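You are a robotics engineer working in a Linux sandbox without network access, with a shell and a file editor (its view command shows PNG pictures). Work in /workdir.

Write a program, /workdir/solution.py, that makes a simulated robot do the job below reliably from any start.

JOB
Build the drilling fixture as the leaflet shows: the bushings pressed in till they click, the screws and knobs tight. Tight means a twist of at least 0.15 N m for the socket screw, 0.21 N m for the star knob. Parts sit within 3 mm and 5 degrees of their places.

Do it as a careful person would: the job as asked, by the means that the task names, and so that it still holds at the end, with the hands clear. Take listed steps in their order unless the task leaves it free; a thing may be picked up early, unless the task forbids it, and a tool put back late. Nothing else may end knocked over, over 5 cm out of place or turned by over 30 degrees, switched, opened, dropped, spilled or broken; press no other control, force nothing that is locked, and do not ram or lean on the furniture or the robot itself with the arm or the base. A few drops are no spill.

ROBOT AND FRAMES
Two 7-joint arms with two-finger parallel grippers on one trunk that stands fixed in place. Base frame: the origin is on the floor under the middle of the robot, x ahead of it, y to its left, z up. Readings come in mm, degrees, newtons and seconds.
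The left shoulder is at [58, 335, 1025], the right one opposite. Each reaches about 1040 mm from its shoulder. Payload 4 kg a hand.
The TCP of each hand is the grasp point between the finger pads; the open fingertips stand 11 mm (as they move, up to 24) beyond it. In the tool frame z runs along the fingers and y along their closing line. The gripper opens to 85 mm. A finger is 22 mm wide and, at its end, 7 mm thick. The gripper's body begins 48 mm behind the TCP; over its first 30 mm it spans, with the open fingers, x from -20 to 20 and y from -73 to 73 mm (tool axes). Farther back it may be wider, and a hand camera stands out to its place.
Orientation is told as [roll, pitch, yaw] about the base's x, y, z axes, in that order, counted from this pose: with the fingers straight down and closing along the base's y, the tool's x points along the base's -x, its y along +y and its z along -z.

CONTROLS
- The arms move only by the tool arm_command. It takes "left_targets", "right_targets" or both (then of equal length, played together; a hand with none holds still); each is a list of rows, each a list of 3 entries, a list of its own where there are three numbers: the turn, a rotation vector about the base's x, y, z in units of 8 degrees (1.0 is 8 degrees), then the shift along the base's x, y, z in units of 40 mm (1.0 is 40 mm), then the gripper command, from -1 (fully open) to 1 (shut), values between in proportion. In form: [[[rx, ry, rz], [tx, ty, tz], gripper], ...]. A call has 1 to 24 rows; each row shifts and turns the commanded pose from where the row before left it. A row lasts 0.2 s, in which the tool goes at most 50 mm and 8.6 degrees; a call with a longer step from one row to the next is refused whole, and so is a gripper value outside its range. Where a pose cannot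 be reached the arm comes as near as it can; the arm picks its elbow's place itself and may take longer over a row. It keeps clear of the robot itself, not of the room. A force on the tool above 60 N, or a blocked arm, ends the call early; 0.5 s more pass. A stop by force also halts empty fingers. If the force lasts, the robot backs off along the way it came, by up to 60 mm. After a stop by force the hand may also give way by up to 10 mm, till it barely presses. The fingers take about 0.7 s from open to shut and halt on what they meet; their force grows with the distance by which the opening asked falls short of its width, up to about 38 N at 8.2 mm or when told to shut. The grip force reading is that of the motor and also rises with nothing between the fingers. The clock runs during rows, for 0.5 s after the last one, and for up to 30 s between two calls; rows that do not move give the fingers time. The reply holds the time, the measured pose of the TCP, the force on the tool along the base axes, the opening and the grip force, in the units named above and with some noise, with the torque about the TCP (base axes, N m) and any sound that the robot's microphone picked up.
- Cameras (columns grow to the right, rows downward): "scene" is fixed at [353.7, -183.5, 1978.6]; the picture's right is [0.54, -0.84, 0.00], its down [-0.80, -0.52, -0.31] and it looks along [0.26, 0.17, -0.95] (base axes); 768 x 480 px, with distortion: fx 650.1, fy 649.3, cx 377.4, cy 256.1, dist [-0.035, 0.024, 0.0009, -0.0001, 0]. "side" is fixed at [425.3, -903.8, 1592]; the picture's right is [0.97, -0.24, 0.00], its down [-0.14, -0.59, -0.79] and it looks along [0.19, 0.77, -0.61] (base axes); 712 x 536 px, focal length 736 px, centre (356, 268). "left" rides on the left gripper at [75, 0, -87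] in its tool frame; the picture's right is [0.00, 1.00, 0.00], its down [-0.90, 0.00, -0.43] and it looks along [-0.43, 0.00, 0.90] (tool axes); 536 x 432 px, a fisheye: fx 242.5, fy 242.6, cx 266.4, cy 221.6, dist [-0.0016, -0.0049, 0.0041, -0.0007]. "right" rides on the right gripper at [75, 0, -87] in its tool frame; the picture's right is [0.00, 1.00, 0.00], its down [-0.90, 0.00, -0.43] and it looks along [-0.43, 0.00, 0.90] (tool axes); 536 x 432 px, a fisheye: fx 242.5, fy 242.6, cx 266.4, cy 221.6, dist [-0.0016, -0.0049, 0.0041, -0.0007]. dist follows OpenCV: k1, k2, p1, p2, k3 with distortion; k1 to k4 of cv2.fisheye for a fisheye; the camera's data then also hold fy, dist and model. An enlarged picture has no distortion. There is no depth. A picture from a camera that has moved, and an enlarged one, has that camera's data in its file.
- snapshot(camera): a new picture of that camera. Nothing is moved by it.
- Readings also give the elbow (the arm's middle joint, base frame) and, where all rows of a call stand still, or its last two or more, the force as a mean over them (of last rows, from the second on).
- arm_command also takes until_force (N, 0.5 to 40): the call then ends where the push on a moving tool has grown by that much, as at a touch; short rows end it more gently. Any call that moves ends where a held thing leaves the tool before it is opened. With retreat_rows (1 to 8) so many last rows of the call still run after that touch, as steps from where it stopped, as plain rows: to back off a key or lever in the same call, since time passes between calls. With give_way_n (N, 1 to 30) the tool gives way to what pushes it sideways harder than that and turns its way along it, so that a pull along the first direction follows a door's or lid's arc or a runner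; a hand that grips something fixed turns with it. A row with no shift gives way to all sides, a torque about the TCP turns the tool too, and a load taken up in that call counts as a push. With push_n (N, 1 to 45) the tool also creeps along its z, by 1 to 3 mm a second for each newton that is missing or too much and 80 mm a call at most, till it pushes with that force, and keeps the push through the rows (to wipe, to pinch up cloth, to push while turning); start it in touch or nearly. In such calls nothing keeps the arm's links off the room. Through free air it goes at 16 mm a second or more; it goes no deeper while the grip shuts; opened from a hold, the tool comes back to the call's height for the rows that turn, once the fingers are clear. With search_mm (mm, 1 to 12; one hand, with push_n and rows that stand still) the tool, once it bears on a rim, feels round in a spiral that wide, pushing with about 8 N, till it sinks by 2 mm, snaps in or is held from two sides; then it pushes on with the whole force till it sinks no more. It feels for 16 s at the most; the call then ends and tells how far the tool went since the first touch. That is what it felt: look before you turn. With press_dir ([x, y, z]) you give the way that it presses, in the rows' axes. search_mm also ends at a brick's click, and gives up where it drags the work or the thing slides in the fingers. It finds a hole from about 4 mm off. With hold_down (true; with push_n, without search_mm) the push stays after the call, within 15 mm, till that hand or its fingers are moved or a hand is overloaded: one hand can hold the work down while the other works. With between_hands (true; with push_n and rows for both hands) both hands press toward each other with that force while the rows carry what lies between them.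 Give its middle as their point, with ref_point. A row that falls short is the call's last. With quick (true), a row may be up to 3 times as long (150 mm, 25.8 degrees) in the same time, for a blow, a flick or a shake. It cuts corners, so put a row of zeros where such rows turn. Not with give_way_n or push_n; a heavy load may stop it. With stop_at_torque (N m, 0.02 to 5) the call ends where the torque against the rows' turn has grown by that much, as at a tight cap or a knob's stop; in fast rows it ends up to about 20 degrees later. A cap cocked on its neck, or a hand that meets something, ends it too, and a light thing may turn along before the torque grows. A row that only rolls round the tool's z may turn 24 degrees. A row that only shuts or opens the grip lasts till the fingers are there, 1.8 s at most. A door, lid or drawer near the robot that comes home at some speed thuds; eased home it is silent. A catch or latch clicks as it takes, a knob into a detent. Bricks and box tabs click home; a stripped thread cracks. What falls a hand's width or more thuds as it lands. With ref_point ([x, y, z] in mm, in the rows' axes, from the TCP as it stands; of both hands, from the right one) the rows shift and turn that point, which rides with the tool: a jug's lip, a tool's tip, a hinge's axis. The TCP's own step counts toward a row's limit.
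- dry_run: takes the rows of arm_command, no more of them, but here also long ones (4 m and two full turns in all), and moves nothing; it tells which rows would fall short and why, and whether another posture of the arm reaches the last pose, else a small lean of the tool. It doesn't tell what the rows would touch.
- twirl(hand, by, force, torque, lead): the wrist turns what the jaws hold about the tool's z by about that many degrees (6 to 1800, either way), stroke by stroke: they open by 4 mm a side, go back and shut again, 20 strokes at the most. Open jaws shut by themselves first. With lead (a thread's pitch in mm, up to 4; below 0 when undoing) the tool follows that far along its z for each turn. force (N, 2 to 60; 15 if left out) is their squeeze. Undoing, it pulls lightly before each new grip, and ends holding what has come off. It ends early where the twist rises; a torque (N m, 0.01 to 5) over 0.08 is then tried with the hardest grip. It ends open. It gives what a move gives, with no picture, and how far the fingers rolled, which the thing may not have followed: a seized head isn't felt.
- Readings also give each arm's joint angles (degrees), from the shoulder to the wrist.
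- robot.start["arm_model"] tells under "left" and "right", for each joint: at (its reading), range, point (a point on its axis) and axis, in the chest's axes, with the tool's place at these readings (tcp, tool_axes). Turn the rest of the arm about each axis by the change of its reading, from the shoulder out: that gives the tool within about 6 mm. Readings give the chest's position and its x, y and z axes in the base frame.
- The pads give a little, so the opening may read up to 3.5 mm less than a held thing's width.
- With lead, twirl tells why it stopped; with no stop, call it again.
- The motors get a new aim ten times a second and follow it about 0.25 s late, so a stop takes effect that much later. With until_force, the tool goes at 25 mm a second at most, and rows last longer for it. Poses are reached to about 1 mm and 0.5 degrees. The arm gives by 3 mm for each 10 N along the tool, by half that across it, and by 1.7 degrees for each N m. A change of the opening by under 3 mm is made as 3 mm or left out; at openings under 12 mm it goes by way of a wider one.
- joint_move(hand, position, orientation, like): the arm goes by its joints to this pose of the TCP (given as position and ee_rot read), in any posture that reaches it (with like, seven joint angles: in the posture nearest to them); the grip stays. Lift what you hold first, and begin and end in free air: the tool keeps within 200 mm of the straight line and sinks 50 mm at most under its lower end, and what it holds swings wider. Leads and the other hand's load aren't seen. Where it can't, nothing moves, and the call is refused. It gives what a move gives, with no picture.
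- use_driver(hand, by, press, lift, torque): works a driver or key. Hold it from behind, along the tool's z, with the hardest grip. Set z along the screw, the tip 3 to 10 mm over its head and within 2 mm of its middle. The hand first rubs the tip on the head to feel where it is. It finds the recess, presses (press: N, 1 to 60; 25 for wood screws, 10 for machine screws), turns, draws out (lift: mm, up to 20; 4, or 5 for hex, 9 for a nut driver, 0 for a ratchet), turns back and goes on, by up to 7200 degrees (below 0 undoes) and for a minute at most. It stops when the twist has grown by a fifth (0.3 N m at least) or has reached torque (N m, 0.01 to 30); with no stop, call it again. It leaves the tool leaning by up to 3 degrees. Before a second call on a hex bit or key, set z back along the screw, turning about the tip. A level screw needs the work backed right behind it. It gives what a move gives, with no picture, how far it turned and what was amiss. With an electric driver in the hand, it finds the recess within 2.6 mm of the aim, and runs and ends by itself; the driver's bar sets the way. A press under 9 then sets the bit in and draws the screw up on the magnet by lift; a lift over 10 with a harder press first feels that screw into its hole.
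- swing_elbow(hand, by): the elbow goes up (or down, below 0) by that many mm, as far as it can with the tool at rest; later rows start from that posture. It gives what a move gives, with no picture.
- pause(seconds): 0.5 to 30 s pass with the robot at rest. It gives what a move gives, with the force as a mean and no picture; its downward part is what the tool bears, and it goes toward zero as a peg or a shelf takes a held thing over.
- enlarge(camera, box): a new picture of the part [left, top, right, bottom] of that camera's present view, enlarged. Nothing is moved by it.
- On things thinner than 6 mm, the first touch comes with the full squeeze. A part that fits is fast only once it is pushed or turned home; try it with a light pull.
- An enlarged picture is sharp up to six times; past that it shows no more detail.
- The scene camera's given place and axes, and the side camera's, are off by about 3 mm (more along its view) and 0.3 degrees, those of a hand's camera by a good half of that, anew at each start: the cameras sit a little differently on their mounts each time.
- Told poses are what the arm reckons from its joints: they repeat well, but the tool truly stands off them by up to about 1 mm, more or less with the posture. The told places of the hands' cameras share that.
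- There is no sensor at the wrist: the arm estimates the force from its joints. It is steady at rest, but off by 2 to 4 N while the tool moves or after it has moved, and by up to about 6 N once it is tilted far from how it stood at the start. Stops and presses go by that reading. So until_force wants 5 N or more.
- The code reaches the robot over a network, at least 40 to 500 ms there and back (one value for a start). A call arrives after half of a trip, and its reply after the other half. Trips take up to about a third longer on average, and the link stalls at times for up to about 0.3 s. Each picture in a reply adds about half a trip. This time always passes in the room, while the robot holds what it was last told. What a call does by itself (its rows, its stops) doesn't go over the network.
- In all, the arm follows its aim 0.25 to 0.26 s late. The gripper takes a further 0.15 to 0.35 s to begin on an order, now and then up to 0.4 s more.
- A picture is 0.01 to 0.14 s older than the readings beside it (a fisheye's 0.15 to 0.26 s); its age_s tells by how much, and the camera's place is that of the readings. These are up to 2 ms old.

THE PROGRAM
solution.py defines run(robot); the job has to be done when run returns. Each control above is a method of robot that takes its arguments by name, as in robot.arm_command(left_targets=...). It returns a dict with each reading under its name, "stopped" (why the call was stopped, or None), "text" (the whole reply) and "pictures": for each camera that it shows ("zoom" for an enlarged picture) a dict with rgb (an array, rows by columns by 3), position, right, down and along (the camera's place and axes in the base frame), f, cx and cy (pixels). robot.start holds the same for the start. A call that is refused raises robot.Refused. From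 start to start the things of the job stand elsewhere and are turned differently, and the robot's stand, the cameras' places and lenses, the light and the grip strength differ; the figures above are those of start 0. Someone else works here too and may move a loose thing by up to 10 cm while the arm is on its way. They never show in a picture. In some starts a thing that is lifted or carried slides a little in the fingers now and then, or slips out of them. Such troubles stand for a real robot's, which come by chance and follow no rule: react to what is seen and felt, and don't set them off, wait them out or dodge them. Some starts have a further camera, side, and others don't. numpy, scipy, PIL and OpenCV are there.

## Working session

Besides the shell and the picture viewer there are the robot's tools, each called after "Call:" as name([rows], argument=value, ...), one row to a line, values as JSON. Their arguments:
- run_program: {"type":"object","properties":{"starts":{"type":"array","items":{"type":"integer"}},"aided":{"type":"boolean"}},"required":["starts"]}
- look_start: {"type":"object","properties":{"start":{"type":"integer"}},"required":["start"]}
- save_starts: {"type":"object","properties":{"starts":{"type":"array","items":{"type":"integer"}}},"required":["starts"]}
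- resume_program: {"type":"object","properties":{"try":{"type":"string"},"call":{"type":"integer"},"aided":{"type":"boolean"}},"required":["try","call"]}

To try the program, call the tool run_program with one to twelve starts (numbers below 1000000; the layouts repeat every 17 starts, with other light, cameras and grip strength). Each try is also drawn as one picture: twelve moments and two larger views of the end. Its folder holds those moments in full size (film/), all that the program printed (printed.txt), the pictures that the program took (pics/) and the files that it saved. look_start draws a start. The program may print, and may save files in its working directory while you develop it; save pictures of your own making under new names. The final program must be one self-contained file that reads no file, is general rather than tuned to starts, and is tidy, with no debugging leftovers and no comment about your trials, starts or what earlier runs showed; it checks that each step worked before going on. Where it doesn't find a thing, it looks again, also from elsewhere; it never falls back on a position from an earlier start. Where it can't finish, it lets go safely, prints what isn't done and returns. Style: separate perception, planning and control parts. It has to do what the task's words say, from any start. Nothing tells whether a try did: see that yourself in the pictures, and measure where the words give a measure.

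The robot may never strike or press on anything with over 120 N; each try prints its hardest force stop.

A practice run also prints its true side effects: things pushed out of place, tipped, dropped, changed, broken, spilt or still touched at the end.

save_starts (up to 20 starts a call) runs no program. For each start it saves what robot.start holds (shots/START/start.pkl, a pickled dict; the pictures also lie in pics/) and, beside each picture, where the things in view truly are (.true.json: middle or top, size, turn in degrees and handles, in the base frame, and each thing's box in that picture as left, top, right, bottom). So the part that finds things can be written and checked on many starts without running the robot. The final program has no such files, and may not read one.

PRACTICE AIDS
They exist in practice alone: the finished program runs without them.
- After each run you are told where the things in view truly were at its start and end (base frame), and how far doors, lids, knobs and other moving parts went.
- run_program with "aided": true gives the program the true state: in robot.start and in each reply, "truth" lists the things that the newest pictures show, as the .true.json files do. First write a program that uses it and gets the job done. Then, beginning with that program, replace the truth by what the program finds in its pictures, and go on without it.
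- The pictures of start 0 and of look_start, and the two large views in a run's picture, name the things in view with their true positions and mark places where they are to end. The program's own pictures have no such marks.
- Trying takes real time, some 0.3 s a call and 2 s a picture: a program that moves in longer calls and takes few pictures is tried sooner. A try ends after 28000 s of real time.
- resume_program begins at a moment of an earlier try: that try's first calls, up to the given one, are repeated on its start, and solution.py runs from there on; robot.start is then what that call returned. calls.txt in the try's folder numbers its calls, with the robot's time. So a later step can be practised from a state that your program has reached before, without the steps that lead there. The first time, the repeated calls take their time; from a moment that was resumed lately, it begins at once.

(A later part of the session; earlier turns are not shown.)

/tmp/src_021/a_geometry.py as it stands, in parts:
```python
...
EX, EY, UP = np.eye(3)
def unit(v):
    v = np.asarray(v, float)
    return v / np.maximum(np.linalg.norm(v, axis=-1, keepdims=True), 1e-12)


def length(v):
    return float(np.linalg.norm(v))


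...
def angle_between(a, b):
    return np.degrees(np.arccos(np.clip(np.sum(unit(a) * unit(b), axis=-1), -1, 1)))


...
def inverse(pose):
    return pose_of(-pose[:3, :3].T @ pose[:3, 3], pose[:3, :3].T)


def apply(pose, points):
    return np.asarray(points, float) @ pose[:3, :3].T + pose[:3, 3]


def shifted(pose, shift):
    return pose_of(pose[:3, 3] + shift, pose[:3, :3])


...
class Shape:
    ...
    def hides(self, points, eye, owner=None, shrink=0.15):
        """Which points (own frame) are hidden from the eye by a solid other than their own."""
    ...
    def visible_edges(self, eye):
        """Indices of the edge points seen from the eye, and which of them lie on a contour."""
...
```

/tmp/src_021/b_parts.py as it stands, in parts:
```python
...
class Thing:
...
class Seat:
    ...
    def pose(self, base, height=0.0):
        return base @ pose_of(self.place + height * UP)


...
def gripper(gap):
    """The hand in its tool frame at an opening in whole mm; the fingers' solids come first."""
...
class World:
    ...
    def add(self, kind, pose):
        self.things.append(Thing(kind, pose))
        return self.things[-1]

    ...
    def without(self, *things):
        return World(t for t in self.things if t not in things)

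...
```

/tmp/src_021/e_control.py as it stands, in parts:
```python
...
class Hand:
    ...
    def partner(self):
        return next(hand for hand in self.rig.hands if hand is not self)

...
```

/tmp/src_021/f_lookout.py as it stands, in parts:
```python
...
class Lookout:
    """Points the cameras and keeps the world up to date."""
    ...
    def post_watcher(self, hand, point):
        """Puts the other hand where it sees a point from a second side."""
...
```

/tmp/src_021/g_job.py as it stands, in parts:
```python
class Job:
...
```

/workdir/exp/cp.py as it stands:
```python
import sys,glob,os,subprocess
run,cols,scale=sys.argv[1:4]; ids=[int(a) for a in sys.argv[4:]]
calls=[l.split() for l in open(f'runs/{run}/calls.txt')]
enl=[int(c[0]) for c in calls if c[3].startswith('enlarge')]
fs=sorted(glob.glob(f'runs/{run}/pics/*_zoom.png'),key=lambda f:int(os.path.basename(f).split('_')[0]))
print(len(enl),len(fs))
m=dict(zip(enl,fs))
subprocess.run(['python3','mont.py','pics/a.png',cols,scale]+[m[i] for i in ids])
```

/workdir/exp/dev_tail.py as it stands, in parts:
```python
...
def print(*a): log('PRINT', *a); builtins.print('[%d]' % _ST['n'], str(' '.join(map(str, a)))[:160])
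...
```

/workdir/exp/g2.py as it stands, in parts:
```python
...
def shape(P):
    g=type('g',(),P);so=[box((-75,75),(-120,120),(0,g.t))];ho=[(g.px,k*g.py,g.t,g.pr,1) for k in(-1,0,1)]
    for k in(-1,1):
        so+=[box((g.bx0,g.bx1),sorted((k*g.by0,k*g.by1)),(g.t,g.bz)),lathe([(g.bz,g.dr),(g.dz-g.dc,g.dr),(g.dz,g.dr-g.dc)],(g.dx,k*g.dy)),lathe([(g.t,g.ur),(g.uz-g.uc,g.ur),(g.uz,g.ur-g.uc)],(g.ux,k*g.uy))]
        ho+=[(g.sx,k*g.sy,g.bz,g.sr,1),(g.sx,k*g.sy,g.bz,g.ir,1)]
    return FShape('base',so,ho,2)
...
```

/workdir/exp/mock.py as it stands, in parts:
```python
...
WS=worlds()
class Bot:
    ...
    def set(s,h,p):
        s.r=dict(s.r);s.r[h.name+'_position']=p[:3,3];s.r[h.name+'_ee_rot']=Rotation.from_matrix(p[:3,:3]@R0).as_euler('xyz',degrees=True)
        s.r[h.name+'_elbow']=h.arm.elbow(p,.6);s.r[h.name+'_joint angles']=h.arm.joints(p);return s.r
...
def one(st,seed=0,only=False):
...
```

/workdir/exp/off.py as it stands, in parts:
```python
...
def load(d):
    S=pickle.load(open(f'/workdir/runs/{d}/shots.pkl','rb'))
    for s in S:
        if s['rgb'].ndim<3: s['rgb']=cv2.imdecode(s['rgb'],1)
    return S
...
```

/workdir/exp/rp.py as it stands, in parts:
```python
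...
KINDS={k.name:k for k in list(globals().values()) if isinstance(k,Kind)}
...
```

View /workdir/pics/a.png

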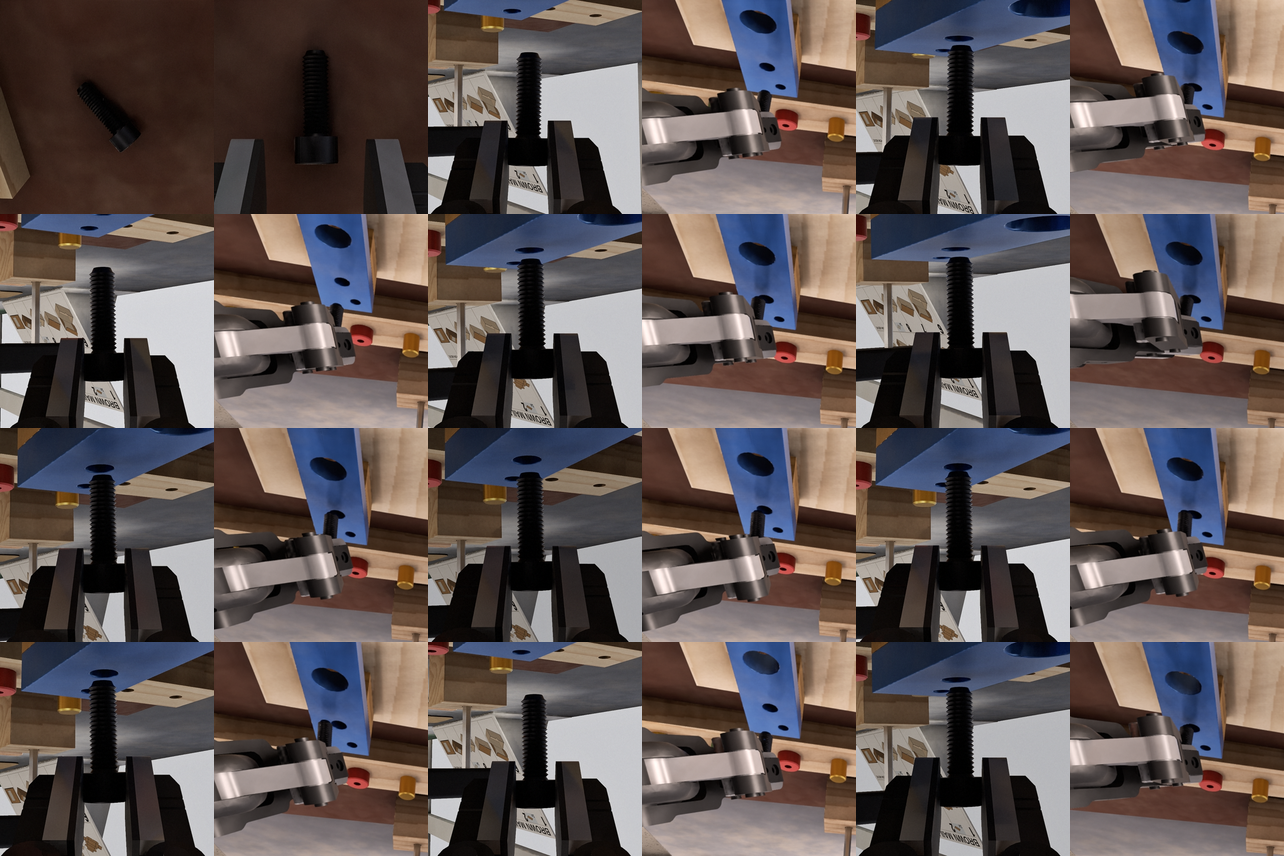

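```bash
cd /workdir; cat exp/mock.py; sed -n 1,260p src/b_parts.py
```

```text
"""Whole job with ideal perception and kinematics only: python3 exp/mock.py [layouts]"""
exec(open('/workdir/exp/rp.py').read())
for f in sorted(glob.glob('/workdir/src/[e-g]_*.py')): exec(compile(open(f).read(),f,'exec'))
import builtins,traceback
def worlds():
    if os.path.exists('/workdir/exp/worlds.pkl'): return pickle.load(open('/workdir/exp/worlds.pkl','rb'))
    PO=pickle.load(open('/workdir/exp/poses.pkl','rb'));W={}
    for st in PO:
        w=setup(st)[3]
        for n,p in PO[st]: w.add(TN[n],p)
        W[st]=w
    for st,d in((2,'011_start2'),(4,'015_start4'),(9,'010_start9'),(11,'011_start11')):
        R=Run(d);W[st]=R[[r[0] for r in R.rec].index('plan_transfer')][1][2]
    W={s:[(t.kind.name,t.pose) for t in w.things] for s,w in W.items()};pickle.dump(W,open('/workdir/exp/worlds.pkl','wb'));return W
WS=worlds()
class Bot:
    class Refused(Exception): pass
    def __init__(s): s.start=pickle.load(open('/workdir/shots/0/start.pkl','rb'));s.r=dict(s.start);s.width=0;s.rows=0
    def set(s,h,p):
        s.r=dict(s.r);s.r[h.name+'_position']=p[:3,3];s.r[h.name+'_ee_rot']=Rotation.from_matrix(p[:3,:3]@R0).as_euler('xyz',degrees=True)
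        s.r[h.name+'_elbow']=h.arm.elbow(p,.6);s.r[h.name+'_joint angles']=h.arm.joints(p);return s.r
    def arm_command(s,**a):
        h=s.job.rig.hands['right_targets' in a];p=h.pose
        for r,t,g in a[h.name+'_targets']:
            assert length(r)*8<8.6 and length(t)*40<50;p=shifted(turned(p,turn(np.array(r)*8)),np.array(t)*40);s.rows+=1
        s.set(h,p);s.r[h.name+'_finger_gap']=(1-g)*42.5 if g<1 else s.width if h.gap>s.width else h.gap;return s.r
    def dry_run(s,**a): return {}
    def joint_move(s,**a): print('MEND');return s.r
def top(w,name=''):
    im=np.full((450,1000,3),255,np.uint8)
    for t in w.things:
        for s in t.kind.shape.solids:
            p=apply(t.pose,s.corners);h=cv2.convexHull(np.c_[520-p[:,1],940-p[:,0]].astype(np.int32))
            cv2.polylines(im,[h],True,(0,0,255) if t.kind is BRIDGE else (255,0,0) if t.kind in PARTS else (0,0,0),1)
        if t.kind is BRIDGE: p=apply(t.pose,(0,100,0));cv2.circle(im,(int(520-p[1]),int(940-p[0])),5,(0,0,255),-1)
    return label(im,name)
def one(st,seed=0,only=False):
    out=[];globals()['print']=lambda *a:out.append(' '.join(map(str,a)))
    b=Bot();j=b.job=Job(b);w=j.world;L=j.lookout
    for n,p in WS[st]: w.add(KINDS[n],p.copy())
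    rng=np.random.default_rng(seed)
    for t in [t for k in (SCREW,KNOB,BRIDGE,FENCE) for t in w.loose(k)] if seed>=100 else ():
        home=np.array({SCREW:(89,-195),KNOB:(0,305),BRIDGE:(0,250),FENCE:(0,182)}[t.kind]);o=w.without(t);B=w.the(BOARD).pose
        for _ in range(300):
            xy=rng.uniform((-180,-290),(185,455))
            if length(xy-home)>330: continue
            rot=turn(rng.uniform(0,360)*UP)@turn((83 if t.kind is SCREW else 90*(rng.random()<.08) if t.kind is KNOB else 0)*EX)
            p=o.settle(t.kind,pose_of(apply(B,(*xy,0))-rot@t.kind.shape.middle,rot));pts=apply(p,t.kind.shape.points)
            if room(pts+2*UP,o)>.5 and room(pts,o.without(w.the(BOARD),w.the(BENCH)))>4 and pts[:,2].max()-B[2,3]<(38 if t.kind is KNOB else 15 if t.kind is SCREW else t.kind.shape.top+8) and pts[:,2].min()<B[2,3]+1 and (p[2,2]>.999 or t.kind.small or pts[:,2].min()<B[2,3]-5): t.pose=p;break
    for t in [t for t in w.things if t.kind in PARTS] if 0<seed<100 else ():
        for _ in range(20):
            p=turned(shifted(t.pose,np.r_[rng.uniform(-70,70,2),0]),turn(rng.uniform(-30,30)*UP));o=w.without(t)
            if t.kind in(RED,YELLOW,GREEN,PIN):
                if rng.random()<.6: break
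                p=pose_of(p[:3,3],turn(rng.uniform(0,360)*UP)@turn(rng.choice(t.kind.tilts[1:])*EX))
            p=o.settle(t.kind,p)
            if room(apply(p,t.kind.shape.points)+3*UP,o)>1 and apply(p,t.kind.shape.points)[:,2].min()<751 and abs(p[2,2]-t.pose[2,2])<(2 if t.kind.small else .01): t.pose=p;break
    if only: return j
    def noisy(t,h):
        L.views_around(t,h)
        if seed: t.pose=L.rested(t.kind,turned(shifted(t.pose,rng.normal(0,(.4,.4,.8))),turn(rng.normal(0,1.5,3) if t.kind.small else t.pose[:3,:3]@rng.normal(0,(.2,1.2,.2))),t.middle),w.without(t))
    L.get_bearings=L.review=L.review_base=L.clear_view;L.measure=noisy;L.confirm=lambda *a:np.eye(4);L.measure_load=lambda *a:None
    L.base_seen_by=lambda h:j.base;L.pair_of_views=lambda *a:[];Camera.look=lambda s,*a:type('V',(),dict(eye=s.pose[:3,3]))
    L.seated=lambda seat,t,v,base:inverse(seat.pose(base))@t.pose
    def srch(k): raise Setback('lost '+k.name)
    L.search=srch
    def fasten(seat):
        b.width=0;j.hover_over(seat,20);t=j.parts[seat];t.pose=pose_of(seat.pose(j.base)[:3,3],t.pose[:3,:3]);j.finished.add(seat);return True
    j.tighten=j.press=fasten;n=[0]
    def pt(*a):
        t=time.time();tr=PT(*a);n[0]+=1
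        if tr.arm: b.width=tr.grasp.width
        if n[0]%2==0 and (tr.cost>2 or not tr.fitting): print('  ',a[0].kind.name,a[0].middle.round(),'NONE' if not tr.arm else '%s c%.1f l%.0f/%.0f w%.0f %s %.0fs'%(tr.arm.name[0]+('' if tr.grasp.exact else ' ROUGH%.1f'%tr.grasp.cost),tr.cost,angle_between(tr.pick[:3,2],-UP),angle_between(tr.put[:3,2],-UP),tr.grasp.width,'fit' if tr.fitting else (tr.put@inverse(tr.grasp.tool))[:3,3].round(),time.time()-t))
        return tr
    cache={}
    def PT(*a):
        if n[0]%2==0 or seed: cache[0]=PT0(*a)
        return cache[0]
    def ps(*a): b.width=32;return PS0(*a)
    def pp(*a): b.width=0;r=PP0(*a);print('   push',a[0].kind.name,(a[1]-a[0].middle).round(),a[2].round(),r is not None);return r
    globals().update(plan_transfer=pt,plan_slide=ps,plan_push=pp);t0=time.time()
    try: j.build()
    except Setback as e: print('GIVEUP',e)
    except Exception: print(traceback.format_exc()[-900:])
    j.finish()
    return f'== {st}/{seed} picks {n[0]//2} rows {b.rows} {time.time()-t0:.0f}s\n'+'\n'.join(o for o in out if 'is built' not in o and (not seed or os.environ.get('V') or not o.startswith('   ') or 'NONE' in o or 'push' in o))
PT0,PS0,PP0=plan_transfer,plan_slide,plan_push
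def job(a): return one(*map(int,a.split('/')))
if __name__=='__main__':
    from multiprocessing import Pool
    with Pool(int(os.environ.get("J",2))) as Q:
        for o in Q.imap(job,sys.argv[1:] or [str(s) for s in sorted(WS)]): builtins.print(o.strip(),flush=True)
@dataclass(frozen=True)
class Colour:
    """Ranges of hue (degrees) and saturation, and the least brightness."""
    hue: tuple
    saturation: tuple
    brightness: float


BLACK = Colour((-180, 180), (0, 1), 0)
PALE_WOOD = Colour((20, 100), (0.0, 0.42), 0.55)
BROWN = Colour((0, 35), (0.17, 0.7), 0.15)


@dataclass(eq=False)
class Kind:
    """What is known of a sort of thing before it is seen."""
    name: str
    shape: Shape
    colour: Colour = None
    symmetry: int = 360     # the smallest turn about its z that leaves it alike; 0 if it is round
    tilts: tuple = (0,)     # angles between its z and the vertical at which it can lie
    balance: float = 0.0    # z of its centre of mass

    @property
    def small(self):
        return self.shape.radius < 40


@dataclass(eq=False)
class Thing:
    kind: Kind
    pose: np.ndarray
    built_in: bool = False

    @property
    def middle(self):
        return apply(self.pose, self.kind.shape.middle)


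def mismatch(kind, a, b):
    """The farthest that a point of a thing moves from one pose to another."""
    return np.linalg.norm(apply(a, kind.shape.corners) - apply(b, kind.shape.corners), axis=1).max()


def through(holes, top, bottom=0):
    return [(x, y, z, r, facing) for x, y, r in holes for z, facing in ((top, 1), (bottom, -1))]


def peg(radius, height, shank_radius, shank_length, bore=0):
    """A head on a shank, with the origin under the head."""
    head = lathe([(0, radius), (height - 0.9, radius), (height, radius - 0.9)])
    shank = lathe([(-shank_length, shank_radius - 1.1), (1.1 - shank_length, shank_radius),
                   (0, shank_radius)], tinted=not bore)
    return Shape([head, shank], through([(0, 0, bore)], height, -shank_length) if bore else (), 1.0)


def bushing(name, colour, radius, bore):
    return Kind(name, peg(radius, 11, radius - 3.5, 13, bore), colour, 0, (0, 90, 74, 180), 2)


def knob_shape():
    star = circle(72) * (16.56 + 1.44 * np.cos(np.arange(72) * np.pi / 6))[:, None]
    shape = Shape([Solid(star, [(11, 0.9), (12.9, 1), (23.35, 1), (25, 0.92)]),
                   lathe([(0, 10.3), (11, 10.3)])], [(0, 0, 0, 4, -1)], 1.0)
    shape.sharp &= shape.owner != 0
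    return shape


def base_shape():
    solids = [box((-75, 75), (-120, 120), (0, 18))]
    holes = [(-56, y, 18, 4.1, 1) for y in (-45, 0, 45)]
    for side in (1, -1):
        solids += [box((-36, -4), (90 * side - 22, 90 * side + 22), (18, 40), False),
                   lathe([(40, 3), (46.8, 3), (48, 1.8)], (-14, 101 * side), False),
                   lathe([(18, 3.9), (55, 3.9), (56, 2.9)], (50, 70 * side), False)]
        holes.append((-20, 80 * side, 40, 4, 1))
    shape = Shape(solids, holes, 3.0)
    shape.sharp &= np.isin(shape.owner, (0, 1, 4))
    return shape


def board_shape():
    """The parts board with its rack, two rests and the hex key in its stand."""
    solids = [box((-170, 170), (-350, 350), (-9, 0)),
              box((-132, 128), (-220, -170), (0, 22), False),
              box((-63, -53), (160, 278), (0, 7), False),
              box((53, 63), (160, 278), (0, 7), False),
              box((20, 70), (-310, -260), (0, 50), False),
              box((42, 48), (-288, -282), (50, 100), False),
              box((7, 83), (-295, -275), (100, 120), False)]
    rack = ((-105, 8), (-58, 9.5), (-10, 6.5), (32, 4.5), (70, 4.5), (108, 4.5))
    return Shape(solids, [(x, -195, 22, r, 1) for x, r in rack], 5.0)


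BENCH = Kind("bench", Shape([box((-230, 450), (-700, 650), (-40, 0))], spacing=500))
BOARD = Kind("parts board", board_shape(), BROWN)
LEAFLET = Kind("leaflet", Shape([box((0, 3), (-210, 210), (2, 264), slant=0.53)], spacing=6),
               Colour((-180, 180), (0, 0.25), 0.35))
BASE = Kind("base", base_shape(), PALE_WOOD)
BRIDGE = Kind("bridge", Shape([box((-16, 16), (-112, 112), (0, 14))], through(
    [(6, 101, 3.05), (0, 80, 4.3), (0, 38, 6.05), (0, 0, 7.55), (0, -38, 9.05), (0, -80, 4.3),
     (6, -101, 3.05)], 14), 3.0), Colour((186, 228), (0.3, 1), 0.25), balance=7)
FENCE = Kind("fence", Shape([box((-14, 14), (-120, 120), (0, 22))],
                            through([(0, 70, 4.5), (0, -70, 4.5)], 22), 3.0), BROWN, 180, balance=11)
SCREW = Kind("socket screw", peg(6.5, 8, 4, 25.5), BLACK, 0, (83, 180), -5)
PIN = Kind("stop pin", peg(7, 18, 4, 13), Colour((32, 58), (0.5, 1), 0.2), 0, (0, 90, 180), 6)
KNOB = Kind("star knob", knob_shape(), Colour((11, 35), (0.6, 1), 0.42), 60, (0, 90, 65, 180), 15)
RED = bushing("red bushing", Colour((-15, 10), (0.52, 1), 0.4), 9.5, 3)
YELLOW = bushing("yellow bushing", Colour((44, 64), (0.45, 1), 0.45), 11, 4)
GREEN = bushing("green bushing", Colour((105, 160), (0.3, 1), 0.18), 12.5, 5)
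BARS = BRIDGE, FENCE
PARTS = {BRIDGE: 1, FENCE: 1, KNOB: 2, GREEN: 1, RED: 1, YELLOW: 1, PIN: 1, SCREW: 2}


@dataclass(eq=False)
class Seat:
    """Where a part belongs on the base, and three heights of the part over that place."""
    name: str
    kind: Kind
    place: tuple
    entry: float        # it begins to go into its hole or onto its pins
    release: float      # the fingers let go
    rest: float = 0.0   # it may stay this high until it is pressed or turned home

    def pose(self, base, height=0.0):
        return base @ pose_of(self.place + height * UP)


BRIDGE_SEAT = Seat("bridge", BRIDGE, (-20, 0, 40), 8, 0.6)
SCREW_SEATS = [Seat("left screw", SCREW, (-20, 80, 54), 25.5, 9.5, 8),
               Seat("right screw", SCREW, (-20, -80, 54), 25.5, 9.5, 8)]
BUSHING_SEATS = [Seat(kind.name, kind, (-20, y, 54), 13, 5, 6) for kind, y in ((RED, 38), (YELLOW, 0), (GREEN, -38))]
FENCE_SEAT = Seat("fence", FENCE, (50, 0, 18), 38, 0.8)
KNOB_SEATS = [Seat("left knob", KNOB, (50, 70, 40), 16, 8.5, 8),
              Seat("right knob", KNOB, (50, -70, 40), 16, 8.5, 8)]
PIN_SEAT = Seat("stop pin", PIN, (-56, -45, 18), 13, 5, 6)
SEATS = [BRIDGE_SEAT, *SCREW_SEATS, *BUSHING_SEATS, FENCE_SEAT, *KNOB_SEATS, PIN_SEAT]


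@dataclass
class Thread:
    """How the fingers take a screw or a knob to turn it, and the twist in N m at which it is tight."""
    width: float
    depth: float
    tight: float
    pitch: float = 1.25


THREADS = {SCREW: Thread(13, 6.3, 0.15), KNOB: Thread(31.1, 11, 0.21)}


def tip_reach(gap):
    """How far the fingertips stand beyond the TCP at an opening."""
    return float(np.interp(gap, [0, 13, 25, 40, 60, 85], [23.6, 24.2, 23.7, 22.4, 18.8, 11]))


@lru_cache(maxsize=None)
def gripper(gap):
    """The hand in its tool frame at an opening in whole mm; the fingers' solids come first."""
    tip, half = tip_reach(gap), gap / 2

    def pair(x, y, z):
        return [box((-x, x), sorted(side * np.array(y)), z) for side in (1, -1)]

    return Kind("hand", Shape(pair(11, (half, half + 7), (tip - 38, tip))
                              + pair(7.5, (half, half + 13.5), (tip - 45, tip - 7))
                              + pair(14, (half, half + 33), (tip - 60, tip - 41))
                              + [box((-20, 20), (-73, 73), (-85, -48)),
                                 Solid(circle(12), [(-350, 50), (-85, 44)]),
                                 box((-52, -30), (-17, 17), (-120, -85)),
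                                 box((30, 102), (-24, 24), (-130, -95)),
                                 box((85, 102), (-24, 24), (-95, -78))], spacing=50))


class World:
    """The things whose places are known."""

    def __init__(self, things=()):
        self.things = list(things)

    def add(self, kind, pose):
        self.things.append(Thing(kind, pose))
        return self.things[-1]

    def forget(self, thing):
        self.things = [t for t in self.things if t is not thing]

    def loose(self, kind):
        return [t for t in self.things if t.kind is kind and not t.built_in]

    def the(self, kind):
        return next(t for t in self.things if t.kind is kind)

    def without(self, *things):
        return World(t for t in self.things if t not in things)

    def move(self, carrier, pose):
        """Takes note of a new place of a thing and of all that rides on it."""
        shape, into = carrier.kind.shape, inverse(carrier.pose)
        for thing in self.things:
            over = (np.abs(apply(into, thing.middle) - shape.middle) < shape.size / 2)[:2].all()
            if thing is carrier or (over and thing.kind in (BASE, *PARTS)):
                thing.pose = pose @ into @ thing.pose

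    def cast(self, starts, ends):
        """How far along each segment (0 to 1, or inf) a thing is met, and that thing's index."""
        starts = np.broadcast_to(starts, ends.shape)
        nearest, met = np.full(len(ends), np.inf), np.full(len(ends), -1)
        for index, thing in enumerate(self.things):
            a, b = apply(inverse(thing.pose), starts), apply(inverse(thing.pose), ends)
            rays = unit(b - a)
            for solid in thing.kind.shape.solids:
                near = np.flatnonzero(np.linalg.norm(np.cross(rays, solid.middle - a), axis=1) < solid.radius)
                entry = solid.entry(a[near], b[near])
                closer = entry < nearest[near]
                nearest[near[closer]], met[near[closer]] = entry[closer], index
        return nearest, met

    def height_under(self, points):
        """The height of the topmost surface at each point's x and y."""
        level = self.the(BENCH).pose[2, 3]
        ends = np.c_[points[:, :2], np.full(len(points), level)]
        return level + 90 * (1 - np.minimum(self.cast(ends + 90 * UP, ends)[0], 1))

    def hole_under(self, point):
        """The height of the topmost hole right under or over a point, if there is one."""
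        rims = [apply(t.pose, hole[:3]) for t in self.things if not t.kind.small
                for hole in t.kind.shape.holes]
        return max((rim[2] for rim in rims if length((rim - point)[:2]) < 9), default=None)

    def settle(self, kind, pose):
        """The pose after the thing has sunk onto what is under it and tipped lengthwise to rest."""
        shape, centre = kind.shape, apply(pose, kind.balance * UP)
        upright = pose[2, 2] > 0.9
        rim = self.hole_under(pose[:3, 3]) if kind.small and upright else None
        if rim is not None:
            return shifted(pose, (rim - pose[2, 3]) * UP)
        along = unit(pose[:3, 2 if kind.small and abs(pose[2, 2]) <= 0.9 else 1] * (1, 1, 0))
        offsets = apply(pose, shape.points) - centre
        ahead, above = offsets @ along, offsets[:, 2]
        stations = np.linspace(ahead.min() + 2, ahead.max() - 2, 49)
        keels = [centre + stations[:, None] * along + aside * np.cross(along, UP)
                 for aside in ((0,) if kind.small else (-12, 0, 12))]
        ground = np.max([self.height_under(keel) for keel in keels], axis=0)
        ground[ground > np.median(ground) + 17] = np.median(ground)
        ground = np.interp(ahead, stations, ground)

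        def height(tip):
            return (ground - above * np.cos(np.radians(tip)) - ahead * np.sin(np.radians(tip))).max()

        tip = 0.0
        for step in (0.5, -0.5):
            while abs(tip) < 35 and height(tip + step) < height(tip):
                tip += step
        return shifted(turned(pose, turn(np.cross(along, UP) * tip), centre), (height(tip) - centre[2]) * UP)
```

```bash
cd /workdir; cat src/c_perception.py | sed -n 1,215p
```

```text
# ======================================================================================
# Perception: finding shapes in pictures and fitting their edges
# ======================================================================================

DIRECTIONS = circle(16)[:8]     # the directions in which edge strength is mapped
SURE, LIKELY = 0.8, 0.55        # credits at which a sighting needs no rival, and counts at all


class View:
    """An undistorted picture, its camera's pose, and the hands that may stand in the way."""

    def __init__(self, picture, camera, focus, hands=()):
        self.camera = camera
        self.f = picture["f"]
        self.centre = np.array([picture["cx"], picture["cy"]]) - 0.5
        self.image = cv2.GaussianBlur(picture["rgb"].astype(np.float32) / 255, (0, 0), 0.8)
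        self.size = np.array(self.image.shape[1::-1])
        self.scale = self.f / max(apply(inverse(camera), focus)[2], 30)     # pixels per mm
        self.hands = list(hands)
        self.maps = {}

    @property
    def eye(self):
        return self.camera[:3, 3]

    def project(self, points):
        local = apply(inverse(self.camera), points)
        return self.f * local[..., :2] / np.maximum(local[..., 2:], 1) + self.centre

    def rays(self, pixels):
        return unit(np.c_[(pixels - self.centre) / self.f, np.ones(len(pixels))]) @ self.camera[:3, :3].T

    def contains(self, pixels, border=3):
        return ((pixels > border) & (pixels < self.size - 1 - border)).all(axis=-1)

    def likeness(self, colour):
        """For each pixel, from 0 to 1, how well it has a colour; black is judged by its surroundings."""
        if colour not in self.maps:
            hue, saturation, brightness = cv2.split(cv2.cvtColor(self.image, cv2.COLOR_RGB2HSV))
            if colour is BLACK:
                span = int(16 * self.scale) | 1
                around = cv2.morphologyEx(brightness, cv2.MORPH_CLOSE, np.ones((span, span), np.uint8))
                around = np.minimum(around, 0.45) + 0.02
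                like = ramp((brightness + 0.02) / around, 0.75, 0.45) * ramp(brightness * saturation / around, 0.22, 0.12)
            else:
                off = np.abs((hue - np.mean(colour.hue) + 180) % 360 - 180) - np.ptp(colour.hue) / 2
                glare = ramp(brightness, 0.85, 1)
                like = (ramp(off - 12 * glare ** 2, 6, 0)
                        * ramp(saturation * (1 + glare) - colour.saturation[0], -0.12, 0)
                        * ramp(saturation - colour.saturation[1], 0.12, 0)
                        * ramp(brightness - colour.brightness, -0.12, 0))
            self.maps[colour] = like.astype(np.float32)
        return self.maps[colour]

    def edge_strength(self, slack):
        """For each of DIRECTIONS and each pixel, from 0 to 255, how clear an edge runs within slack pixels."""
        if slack not in self.maps:
            smooth = cv2.GaussianBlur(self.image, (0, 0), max(0.5, 0.25 * self.scale))
            dx, dy = (cv2.Sobel(smooth, -1, i, 1 - i, scale=0.25) for i in (1, 0))
            xx, xy, yy = (dx * dx).sum(axis=2), (dx * dy).sum(axis=2), (dy * dy).sum(axis=2)
            contrast = np.sqrt(xx + yy) * max(1, 0.25 * self.scale) / (smooth.mean(axis=2) + 0.1)
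            disc = cv2.getStructuringElement(cv2.MORPH_ELLIPSE, (2 * slack + 1,) * 2)
            clarity = 255 * ramp(contrast, 0.05, 0.25)
            shares = ((c * c * xx + 2 * c * s * xy + s * s * yy) / (xx + yy + 1e-9) for c, s in DIRECTIONS.tolist())
            self.maps[slack] = np.array([cv2.dilate((clarity * ramp(share, 0.7, 0.93)).astype(np.uint8), disc)
                                         for share in shares])
        return self.maps[slack]


def sample(image, pixels):
    pixels = pixels.astype(np.float32)
    return cv2.remap(image, pixels[..., 0], pixels[..., 1], cv2.INTER_LINEAR, borderMode=cv2.BORDER_REPLICATE)


class Outline:
    """The edge points of a thing that a view should show, with their places in the picture."""

    def __init__(self, kind, pose, view, others=(), most=400):
        shape = kind.shape
        index, contour = shape.visible_edges(apply(inverse(pose), view.eye))
        thinned = np.linspace(0, len(index) - 1, min(most, len(index))).astype(int)
        index, contour = index[thinned], contour[thinned]
        points = apply(pose, shape.points[index])
        pixels = view.project(points)
        shown = view.contains(pixels) if others is not None else np.ones(len(index), bool)
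        for other in [] if others is None else list(others) + view.hands:
            into = inverse(other.pose)
            shown[shown] = ~other.kind.shape.hides(apply(into, points[shown]), apply(into, view.eye), shrink=0.8)
        self.kind, self.view = kind, view
        self.share_shown = shown.sum() / max(len(shown), 1)
        index, points, self.pixels = index[shown], points[shown], pixels[shown]
        self.local = shape.points[index]
        self.contour = contour[shown]
        self.bounds_colour = self.contour & shape.tinted[index]
        along = unit(view.project(points + 0.1 * shape.tangents[index] @ pose[:3, :3].T) - self.pixels)
        outward = view.project(points + 0.1 * shape.faces[index].sum(axis=1) @ pose[:3, :3].T) - self.pixels
        across = along[:, ::-1] * (1, -1)
        self.normals = across * np.where((across * outward).sum(axis=1) < 0, -1, 1)[:, None]

    def edges_nearby(self, width, keep=4):
        """Offsets along the normals, in pixels, of the clearest edges within a width, and their clarity."""
        view, count = self.view, len(self.pixels)
        step = max(0.5, width / 40)
        offsets = np.arange(-width - 2 * step, width + 2.1 * step, step)
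        line = self.pixels[:, None] + offsets[:, None] * self.normals[:, None]
        aside = max(1.0, 0.25 * view.scale)
        strips = [sample(view.image, line + k * aside * self.normals[:, None, ::-1] * (1, -1)) for k in (-1, 0, 1)]
        profile = sum(strips) / 3
        slope = np.linalg.norm(profile[:, 2:] - profile[:, :-2], axis=2) / step
        drift = np.linalg.norm(strips[2] - strips[0], axis=2)[:, 2:-2] / aside
        before, here, after = slope[:, :-2], slope[:, 1:-1], slope[:, 2:]
        contrast = here / (profile[:, 2:-2].mean(axis=2) + 0.1)
        clarity = ((here >= before) & (here > after)) * ramp(drift / (here + 1e-6), 0.9, 0.45)
        clarity = clarity * (0.7 * ramp(contrast, 0.04, 0.14) + 0.3 * ramp(contrast, 0.14, 0.5))
        like = sample(view.likeness(self.kind.colour), line)
        reach = int(np.ceil(2 / step))
        like = np.pad(like, ((0, 0), (reach, reach)), mode="edge")
        fall = (like[:, :-2 * reach] - like[:, 2 * reach:])[:, 2:-2]
        clarity = clarity * np.where(self.bounds_colour[:, None], np.interp(fall, (-0.5, 0, 0.5), (0.3, 0.8, 1)), 0.8)
        places = offsets[2:-2] + 0.5 * step * (before - after) / np.minimum(before - 2 * here + after, -1e-9)
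        best = np.argsort(-clarity, axis=1)[:, :keep]
        rows = np.arange(count)[:, None]
        return np.clip(places[rows, best], -2 * width, 2 * width), clarity[rows, best]

    def gradients(self, pose, pivot):
        """Change of each point's offset with a shift of the thing and a turn about a pivot."""
        view, points = self.view, apply(pose, self.local)
        local = apply(inverse(view.camera), points)
        slant = -(self.normals * local[:, :2]).sum(axis=1) / local[:, 2]
        shift = (np.c_[self.normals, slant] * view.f / local[:, 2:]) @ view.camera[:3, :3].T
        return np.c_[shift, np.radians(np.cross(points - pivot, shift))]

    def runs_along(self, other):
        """Which of the points lie on another outline."""
        gaps = (self.pixels[:, None] - other.pixels) / self.view.scale
        return ((np.abs((gaps * other.normals).sum(axis=2)) < 2) & (np.abs(gaps).max(axis=2) < 4)
                & (np.abs(self.normals @ other.normals.T) > 0.98)).any(axis=1)

    def agreement(self, rivals=(), tolerance=0.4):
        """The share of the points that lie on an edge of the picture, not counting the edges of rival outlines."""
        if len(self.pixels) < 12:
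            return 0.0
        near = max(1.0, tolerance * self.view.scale)
        offsets, clarity = self.edges_nearby(2 * near)
        found = (ramp(clarity, 0.1, 0.5) * ramp(np.abs(offsets), 1.6 * near, 0.8 * near)).max(axis=1)
        weights = np.where(self.contour, 1, 0.25)
        for rival in rivals:
            weights[self.runs_along(rival)] = 0.01
        return float(np.average(found, weights=weights))


def spread(shift, tilt, spin, axes=np.eye(3)):
    """How unsure a pose is: shifts along the axes, tilts about the first two, a spin about the third."""
    sizes = np.r_[np.broadcast_to(shift, 3), np.broadcast_to(tilt, 2), spin]
    return np.kron(np.eye(2), axes) * sizes


def fit(kind, guess, views, doubt, reach, others=()):
    """The pose near a guess at which a thing's edges meet those of the pictures, sought within reach mm."""
    pivot = apply(guess, kind.shape.middle)
    change, pose = np.zeros(6), guess
    while True:
        rows = []
        for view in views:
            outline = Outline(kind, pose, view, others)
            if len(outline.pixels) >= 6:
                width = max(2.0, reach * view.scale)
                rows.append((outline.gradients(pose, apply(pose, kind.shape.middle)) @ doubt,
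                             *outline.edges_nearby(width), np.full(len(outline.pixels), width)))
        if not rows:
            return pose
        slopes, offsets, clarity, widths = (np.concatenate(column) for column in zip(*rows))
        step = np.zeros(6)
        for narrowing in np.geomspace(0.7, 0.2, 8):
            blur = np.maximum(widths * narrowing, 0.5)[:, None]
            weights = clarity * np.exp(-0.5 * ((offsets - (slopes @ step)[:, None]) / blur) ** 2)
            weights = weights ** 2 / ((weights ** 2).sum(axis=1, keepdims=True) + 0.02) / (2 * blur) ** 2
            normal = slopes.T @ (slopes * weights.sum(axis=1, keepdims=True)) + np.eye(6)
            step = np.linalg.solve(normal, slopes.T @ (weights * offsets).sum(axis=1) - change)
        change += step
        twist = doubt @ change
        pose = shifted(turned(guess, turn(twist[3:]), pivot), twist[:3])
        if reach < max(0.6, 1.5 / max(view.scale for view in views)):
            return pose
        reach *= 0.55


def agreement(kind, pose, views, others=()):
    """How well the pictures bear out a pose, from 0 to 1; little of it in view counts against it."""
    outlines = [Outline(kind, pose, view, others) for view in views]
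    shown = np.array([o.share_shown for o in outlines])
    rivals = [t for t in others if kind in BARS and t.kind in (BOARD, BASE)]
    scores = np.array([o.agreement([Outline(t.kind, t.pose, o.view, (), 1500) for t in rivals]) for o in outlines])
    return float(scores @ shown / max(shown.sum(), 1e-6) * np.interp(shown.max(), (0.1, 0.3, 0.8), (0, 0.8, 1)))


def attitudes(kind):
    """Rotations in which a thing may be lying, in steps that suit its size."""
    for tilt in kind.tilts:
        span = kind.symmetry if tilt % 180 == 0 else 360
        step = 12 if kind.small else 2
        for yaw in range(0, max(span, 1), step):
            yield turn(UP * yaw) @ turn(EX * tilt)


def likely_spots(kind, view, world, step):
    """Points on the known surfaces, step mm apart, over which the picture has the thing's colour."""
    stride = max(1, round(step * view.scale))
    span = max(1, round(min(0.6 * kind.shape.size[:2].min(), 30) * view.scale))
    like = cv2.blur(view.likeness(kind.colour), (span, span))
    pixels = np.argwhere(like[::stride, ::stride] >= (0 if kind is BOARD else 0.35))[:, ::-1] * stride
    rays = view.rays(pixels)
    along, met = world.cast(view.eye, view.eye + 2500 * rays)
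    bearing = np.array([not t.kind.small and t.kind is not LEAFLET for t in world.things] + [False])
    usable = bearing[met] & (rays[:, 2] < -0.3)
```

```bash
cd /workdir; export OMP_NUM_THREADS=1; cat > exp/watch.py <<'E'
"""collect the situations of post_watcher in the mock"""
__name__='x'
exec(open('/workdir/exp/mock.py').read())
SIT=[]
PW=Lookout.post_watcher
def pw(self,hand,point):
    SIT.append(dict(things=[(t.kind.name,t.pose.copy(),t is hand.load) for t in self.world.things],hand=hand.name,pose=hand.pose,gap=hand.gap,ppose=hand.partner.pose,pgap=hand.partner.gap,point=point))
    return PW(self,hand,point)
Lookout.post_watcher=pw
part=int(sys.argv[1]);out={}
for st in sorted(WS)[part::2]:
    SIT=[];one(st);out[st]=SIT
pickle.dump(out,open(f'/tmp/watch{part}.pkl','wb'))
E
(python3 exp/watch.py 0 & python3 exp/watch.py 1; wait) 2>&1 | tail; ls -la /tmp/watch*
```

```text
-rw-r--r-- 1 agent agent 219918 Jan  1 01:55 /tmp/watch0.pkl
-rw-r--r-- 1 agent agent 219900 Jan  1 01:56 /tmp/watch1.pkl
```

```bash
cd /workdir; export OMP_NUM_THREADS=1; grep -n "def hides" -A16 src/a_geometry.py; grep -n "def visible_edges" -A14 src/a_geometry.py; cat > exp/watch2.py <<'E'
"""evaluate post_watcher on the collected situations"""
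__name__='x'
exec(open('/workdir/exp/mock.py').read())
S={**pickle.load(open('/tmp/watch0.pkl','rb')),**pickle.load(open('/tmp/watch1.pkl','rb'))}
res={}
for st in sorted(S):
    for s in S[st]:
        b=Bot();j=b.job=Job(b);w=j.world;h=j.rig.hands[s['hand']=='right']
        for n,p,l in s['things']:
            t=w.add(KINDS[n],p.copy())
            if l: h.load=t
        k=h.load.kind
        if sys.argv[1:] and not any(a in k.name for a in sys.argv[1:]): continue
        b.set(h,s['pose']);b.set(h.partner,s['ppose']);b.r[h.name+'_finger_gap']=s['gap'];b.r[h.partner.name+'_finger_gap']=s['pgap'];j.rig.readings=b.r;h.partner.opening=s['pgap']
        t0=time.time()
        try: j.lookout.post_watcher(h,s['point'])
        except Setback as e: builtins.print(st,k.name,e);continue
        t0=time.time()-t0
        eye=h.partner.camera.pose[:3,3];pose=shifted(h.load.pose,-14*UP);G=Thing(gripper(round(h.gap)),shifted(h.pose,-14*UP))
        i,c=k.shape.visible_edges(apply(inverse(pose),eye));P=apply(pose,k.shape.points[i]);sh=np.ones(len(P),bool)
        for o in [G]+w.without(h.load).things: sh&=~o.kind.shape.hides(apply(inverse(o.pose),P),apply(inverse(o.pose),eye),shrink=.8)
        d=unit(eye-pose[:3,3]);own=unit(h.camera.pose[:3,3]-14*UP-pose[:3,3])
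        res.setdefault(k.name+' '+h.name,[]).append('%d:%.2f/%.0f/%.0f/%.0f'%(st,sh.mean(),angle_between(d,own),angle_between(d,UP),length(eye-pose[:3,3])))
for k in sorted(res): builtins.print(k,' '.join(res[k]))
E
python3 exp/watch2.py
```

```text
201:    def hides(self, points, eye, owner=None, shrink=0.15):
202-        """Which points (own frame) are hidden from the eye by a solid other than their own."""
203-        hidden = np.zeros(len(points), bool)
204-        rays = unit(points - eye)
205-        for i, solid in enumerate(self.solids):
206-            near = np.linalg.norm(np.cross(rays, solid.middle - eye), axis=1) < solid.radius - shrink
207-            if owner is not None:
208-                near &= owner != i
209-            if near.any():
210-                hidden[near] |= np.isfinite(solid.entry(points[near], eye, shrink))
211-        return hidden
212-
213-    def visible_edges(self, eye):
214-        """Indices of the edge points seen from the eye, and which of them lie on a contour."""
215-        facing = np.einsum("nfk,nk->nf", self.faces, eye - self.points) > 0
216-        contour = np.where(self.owner < 0, facing[:, 0], facing[:, 0] != facing[:, 1])
217-        index = np.flatnonzero(contour | (facing.all(axis=1) & self.sharp))
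213:    def visible_edges(self, eye):
214-        """Indices of the edge points seen from the eye, and which of them lie on a contour."""
215-        facing = np.einsum("nfk,nk->nf", self.faces, eye - self.points) > 0
216-        contour = np.where(self.owner < 0, facing[:, 0], facing[:, 0] != facing[:, 1])
217-        index = np.flatnonzero(contour | (facing.all(axis=1) & self.sharp))
218-        index = index[~self.hides(self.points[index], eye, self.owner[index])]
219-        return index, contour[index]
220-
221-
bridge left 2:0.84/102/45/276 4:0.84/64/61/277 5:0.77/47/60/327 6:0.77/46/60/327 7:0.76/103/61/327 14:0.74/94/61/327 16:0.83/55/61/277
bridge right 0:0.74/93/61/327 1:0.74/93/61/327 3:0.74/93/61/327 8:0.75/37/60/387 9:0.84/64/61/277 10:0.64/76/60/387 11:0.71/49/61/327 12:0.75/37/60/387 15:0.74/93/61/327
fence left 0:0.77/45/60/327 1:0.79/65/61/277 2:0.78/55/61/277 3:0.78/55/61/277 5:0.77/45/60/327 6:0.77/45/60/327 7:0.91/54/46/386 8:0.75/57/61/277 14:0.91/54/46/386 15:0.78/55/61/277 16:0.78/55/61/277
fence right 4:0.77/46/61/327 9:0.77/46/61/327 10:0.77/46/61/327 11:0.77/46/61/327 12:0.77/46/61/327
green bushing right 0:0.52/78/61/331 1:0.55/83/61/331 2:0.52/78/61/331 3:0.52/78/61/331 4:0.55/83/61/331 5:0.52/78/61/331 6:0.52/78/61/331 7:0.75/77/46/330 8:0.55/83/61/331 9:0.55/83/61/331 10:0.55/83/61/331 11:0.55/83/61/331 12:0.55/83/61/331 14:0.75/77/46/330 15:0.52/78/61/331 16:0.52/78/61/331
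red bushing right 0:0.89/79/46/330 1:0.83/93/61/331 2:0.46/83/61/331 3:0.56/84/61/331 4:0.83/93/61/331 5:0.89/79/46/330 6:0.89/79/46/330 7:0.75/53/71/271 8:0.83/93/61/331 9:0.83/93/61/331 10:0.83/93/61/331 11:0.83/93/61/331 12:0.83/93/61/331 14:0.75/53/71/271 15:0.56/84/61/331 16:0.56/84/61/331
socket screw left 0:1.00/67/61/270 0:0.92/67/61/220 3:0.96/67/61/220 4:0.90/77/71/221 5:0.61/87/61/271 5:0.92/67/61/220 7:1.00/67/61/270 7:1.00/67/61/270 8:0.91/123/46/219 9:0.90/77/71/221 12:0.90/77/71/221 12:1.00/77/61/220 14:0.91/123/46/219 15:1.00/85/61/220 16:1.00/77/61/220
socket screw right 1:1.00/68/61/220 1:0.93/67/61/270 2:1.00/77/61/220 2:1.00/77/61/220 3:0.93/67/61/270 4:0.00/50/61/331 6:0.98/85/61/220 6:1.00/68/61/270 8:0.93/67/61/270 9:0.93/67/61/270 10:1.00/77/61/220 10:0.93/76/61/220 11:0.88/114/61/220 11:1.00/78/71/221 14:1.00/77/61/220 15:0.00/50/61/331 16:0.75/109/61/221
star knob left 0:0.69/81/61/331 0:0.91/55/61/270 2:0.73/73/61/331 3:0.63/79/61/331 3:0.66/63/71/271 4:0.60/72/61/331 5:0.69/81/61/331 5:0.91/55/61/270 6:0.69/81/61/331 6:0.91/55/61/270 7:0.71/91/61/331 7:0.74/73/61/331 8:0.60/72/61/331 9:0.60/72/61/331 10:0.60/72/61/331 11:0.60/72/61/331 14:0.71/91/61/331 14:0.92/56/61/270 15:0.63/79/61/331 15:0.66/63/71/271 16:0.63/79/61/331
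star knob right 1:0.70/83/61/331 1:0.70/83/61/331 2:0.73/51/61/270 4:0.76/56/61/270 8:0.70/83/61/331 9:0.70/83/61/331 10:0.76/56/61/270 11:0.54/60/61/330 12:0.70/83/61/331 12:0.70/83/61/331 16:0.70/83/61/331
stop pin right 0:0.30/61/61/330 1:0.58/80/61/331 2:0.30/61/61/330 3:0.30/61/61/330 4:0.49/79/61/331 5:0.30/61/61/330 6:0.30/61/61/330 7:0.63/55/61/330 8:0.58/80/61/331 9:0.58/80/61/331 10:0.58/80/61/331 11:0.63/89/61/331 12:0.58/80/61/331 14:0.63/55/61/330 15:0.30/61/61/330 16:0.75/78/46/330
yellow bushing right 0:0.60/84/61/331 1:0.71/89/61/331 2:0.60/84/61/331 3:0.60/84/61/331 4:0.71/89/61/331 5:0.60/84/61/331 6:0.60/84/61/331 7:0.76/53/71/271 8:0.71/89/61/331 9:0.71/89/61/331 10:0.71/89/61/331 11:0.71/89/61/331 12:0.71/89/61/331 14:0.76/53/71/271 15:0.60/84/61/331 16:0.60/84/61/331
```

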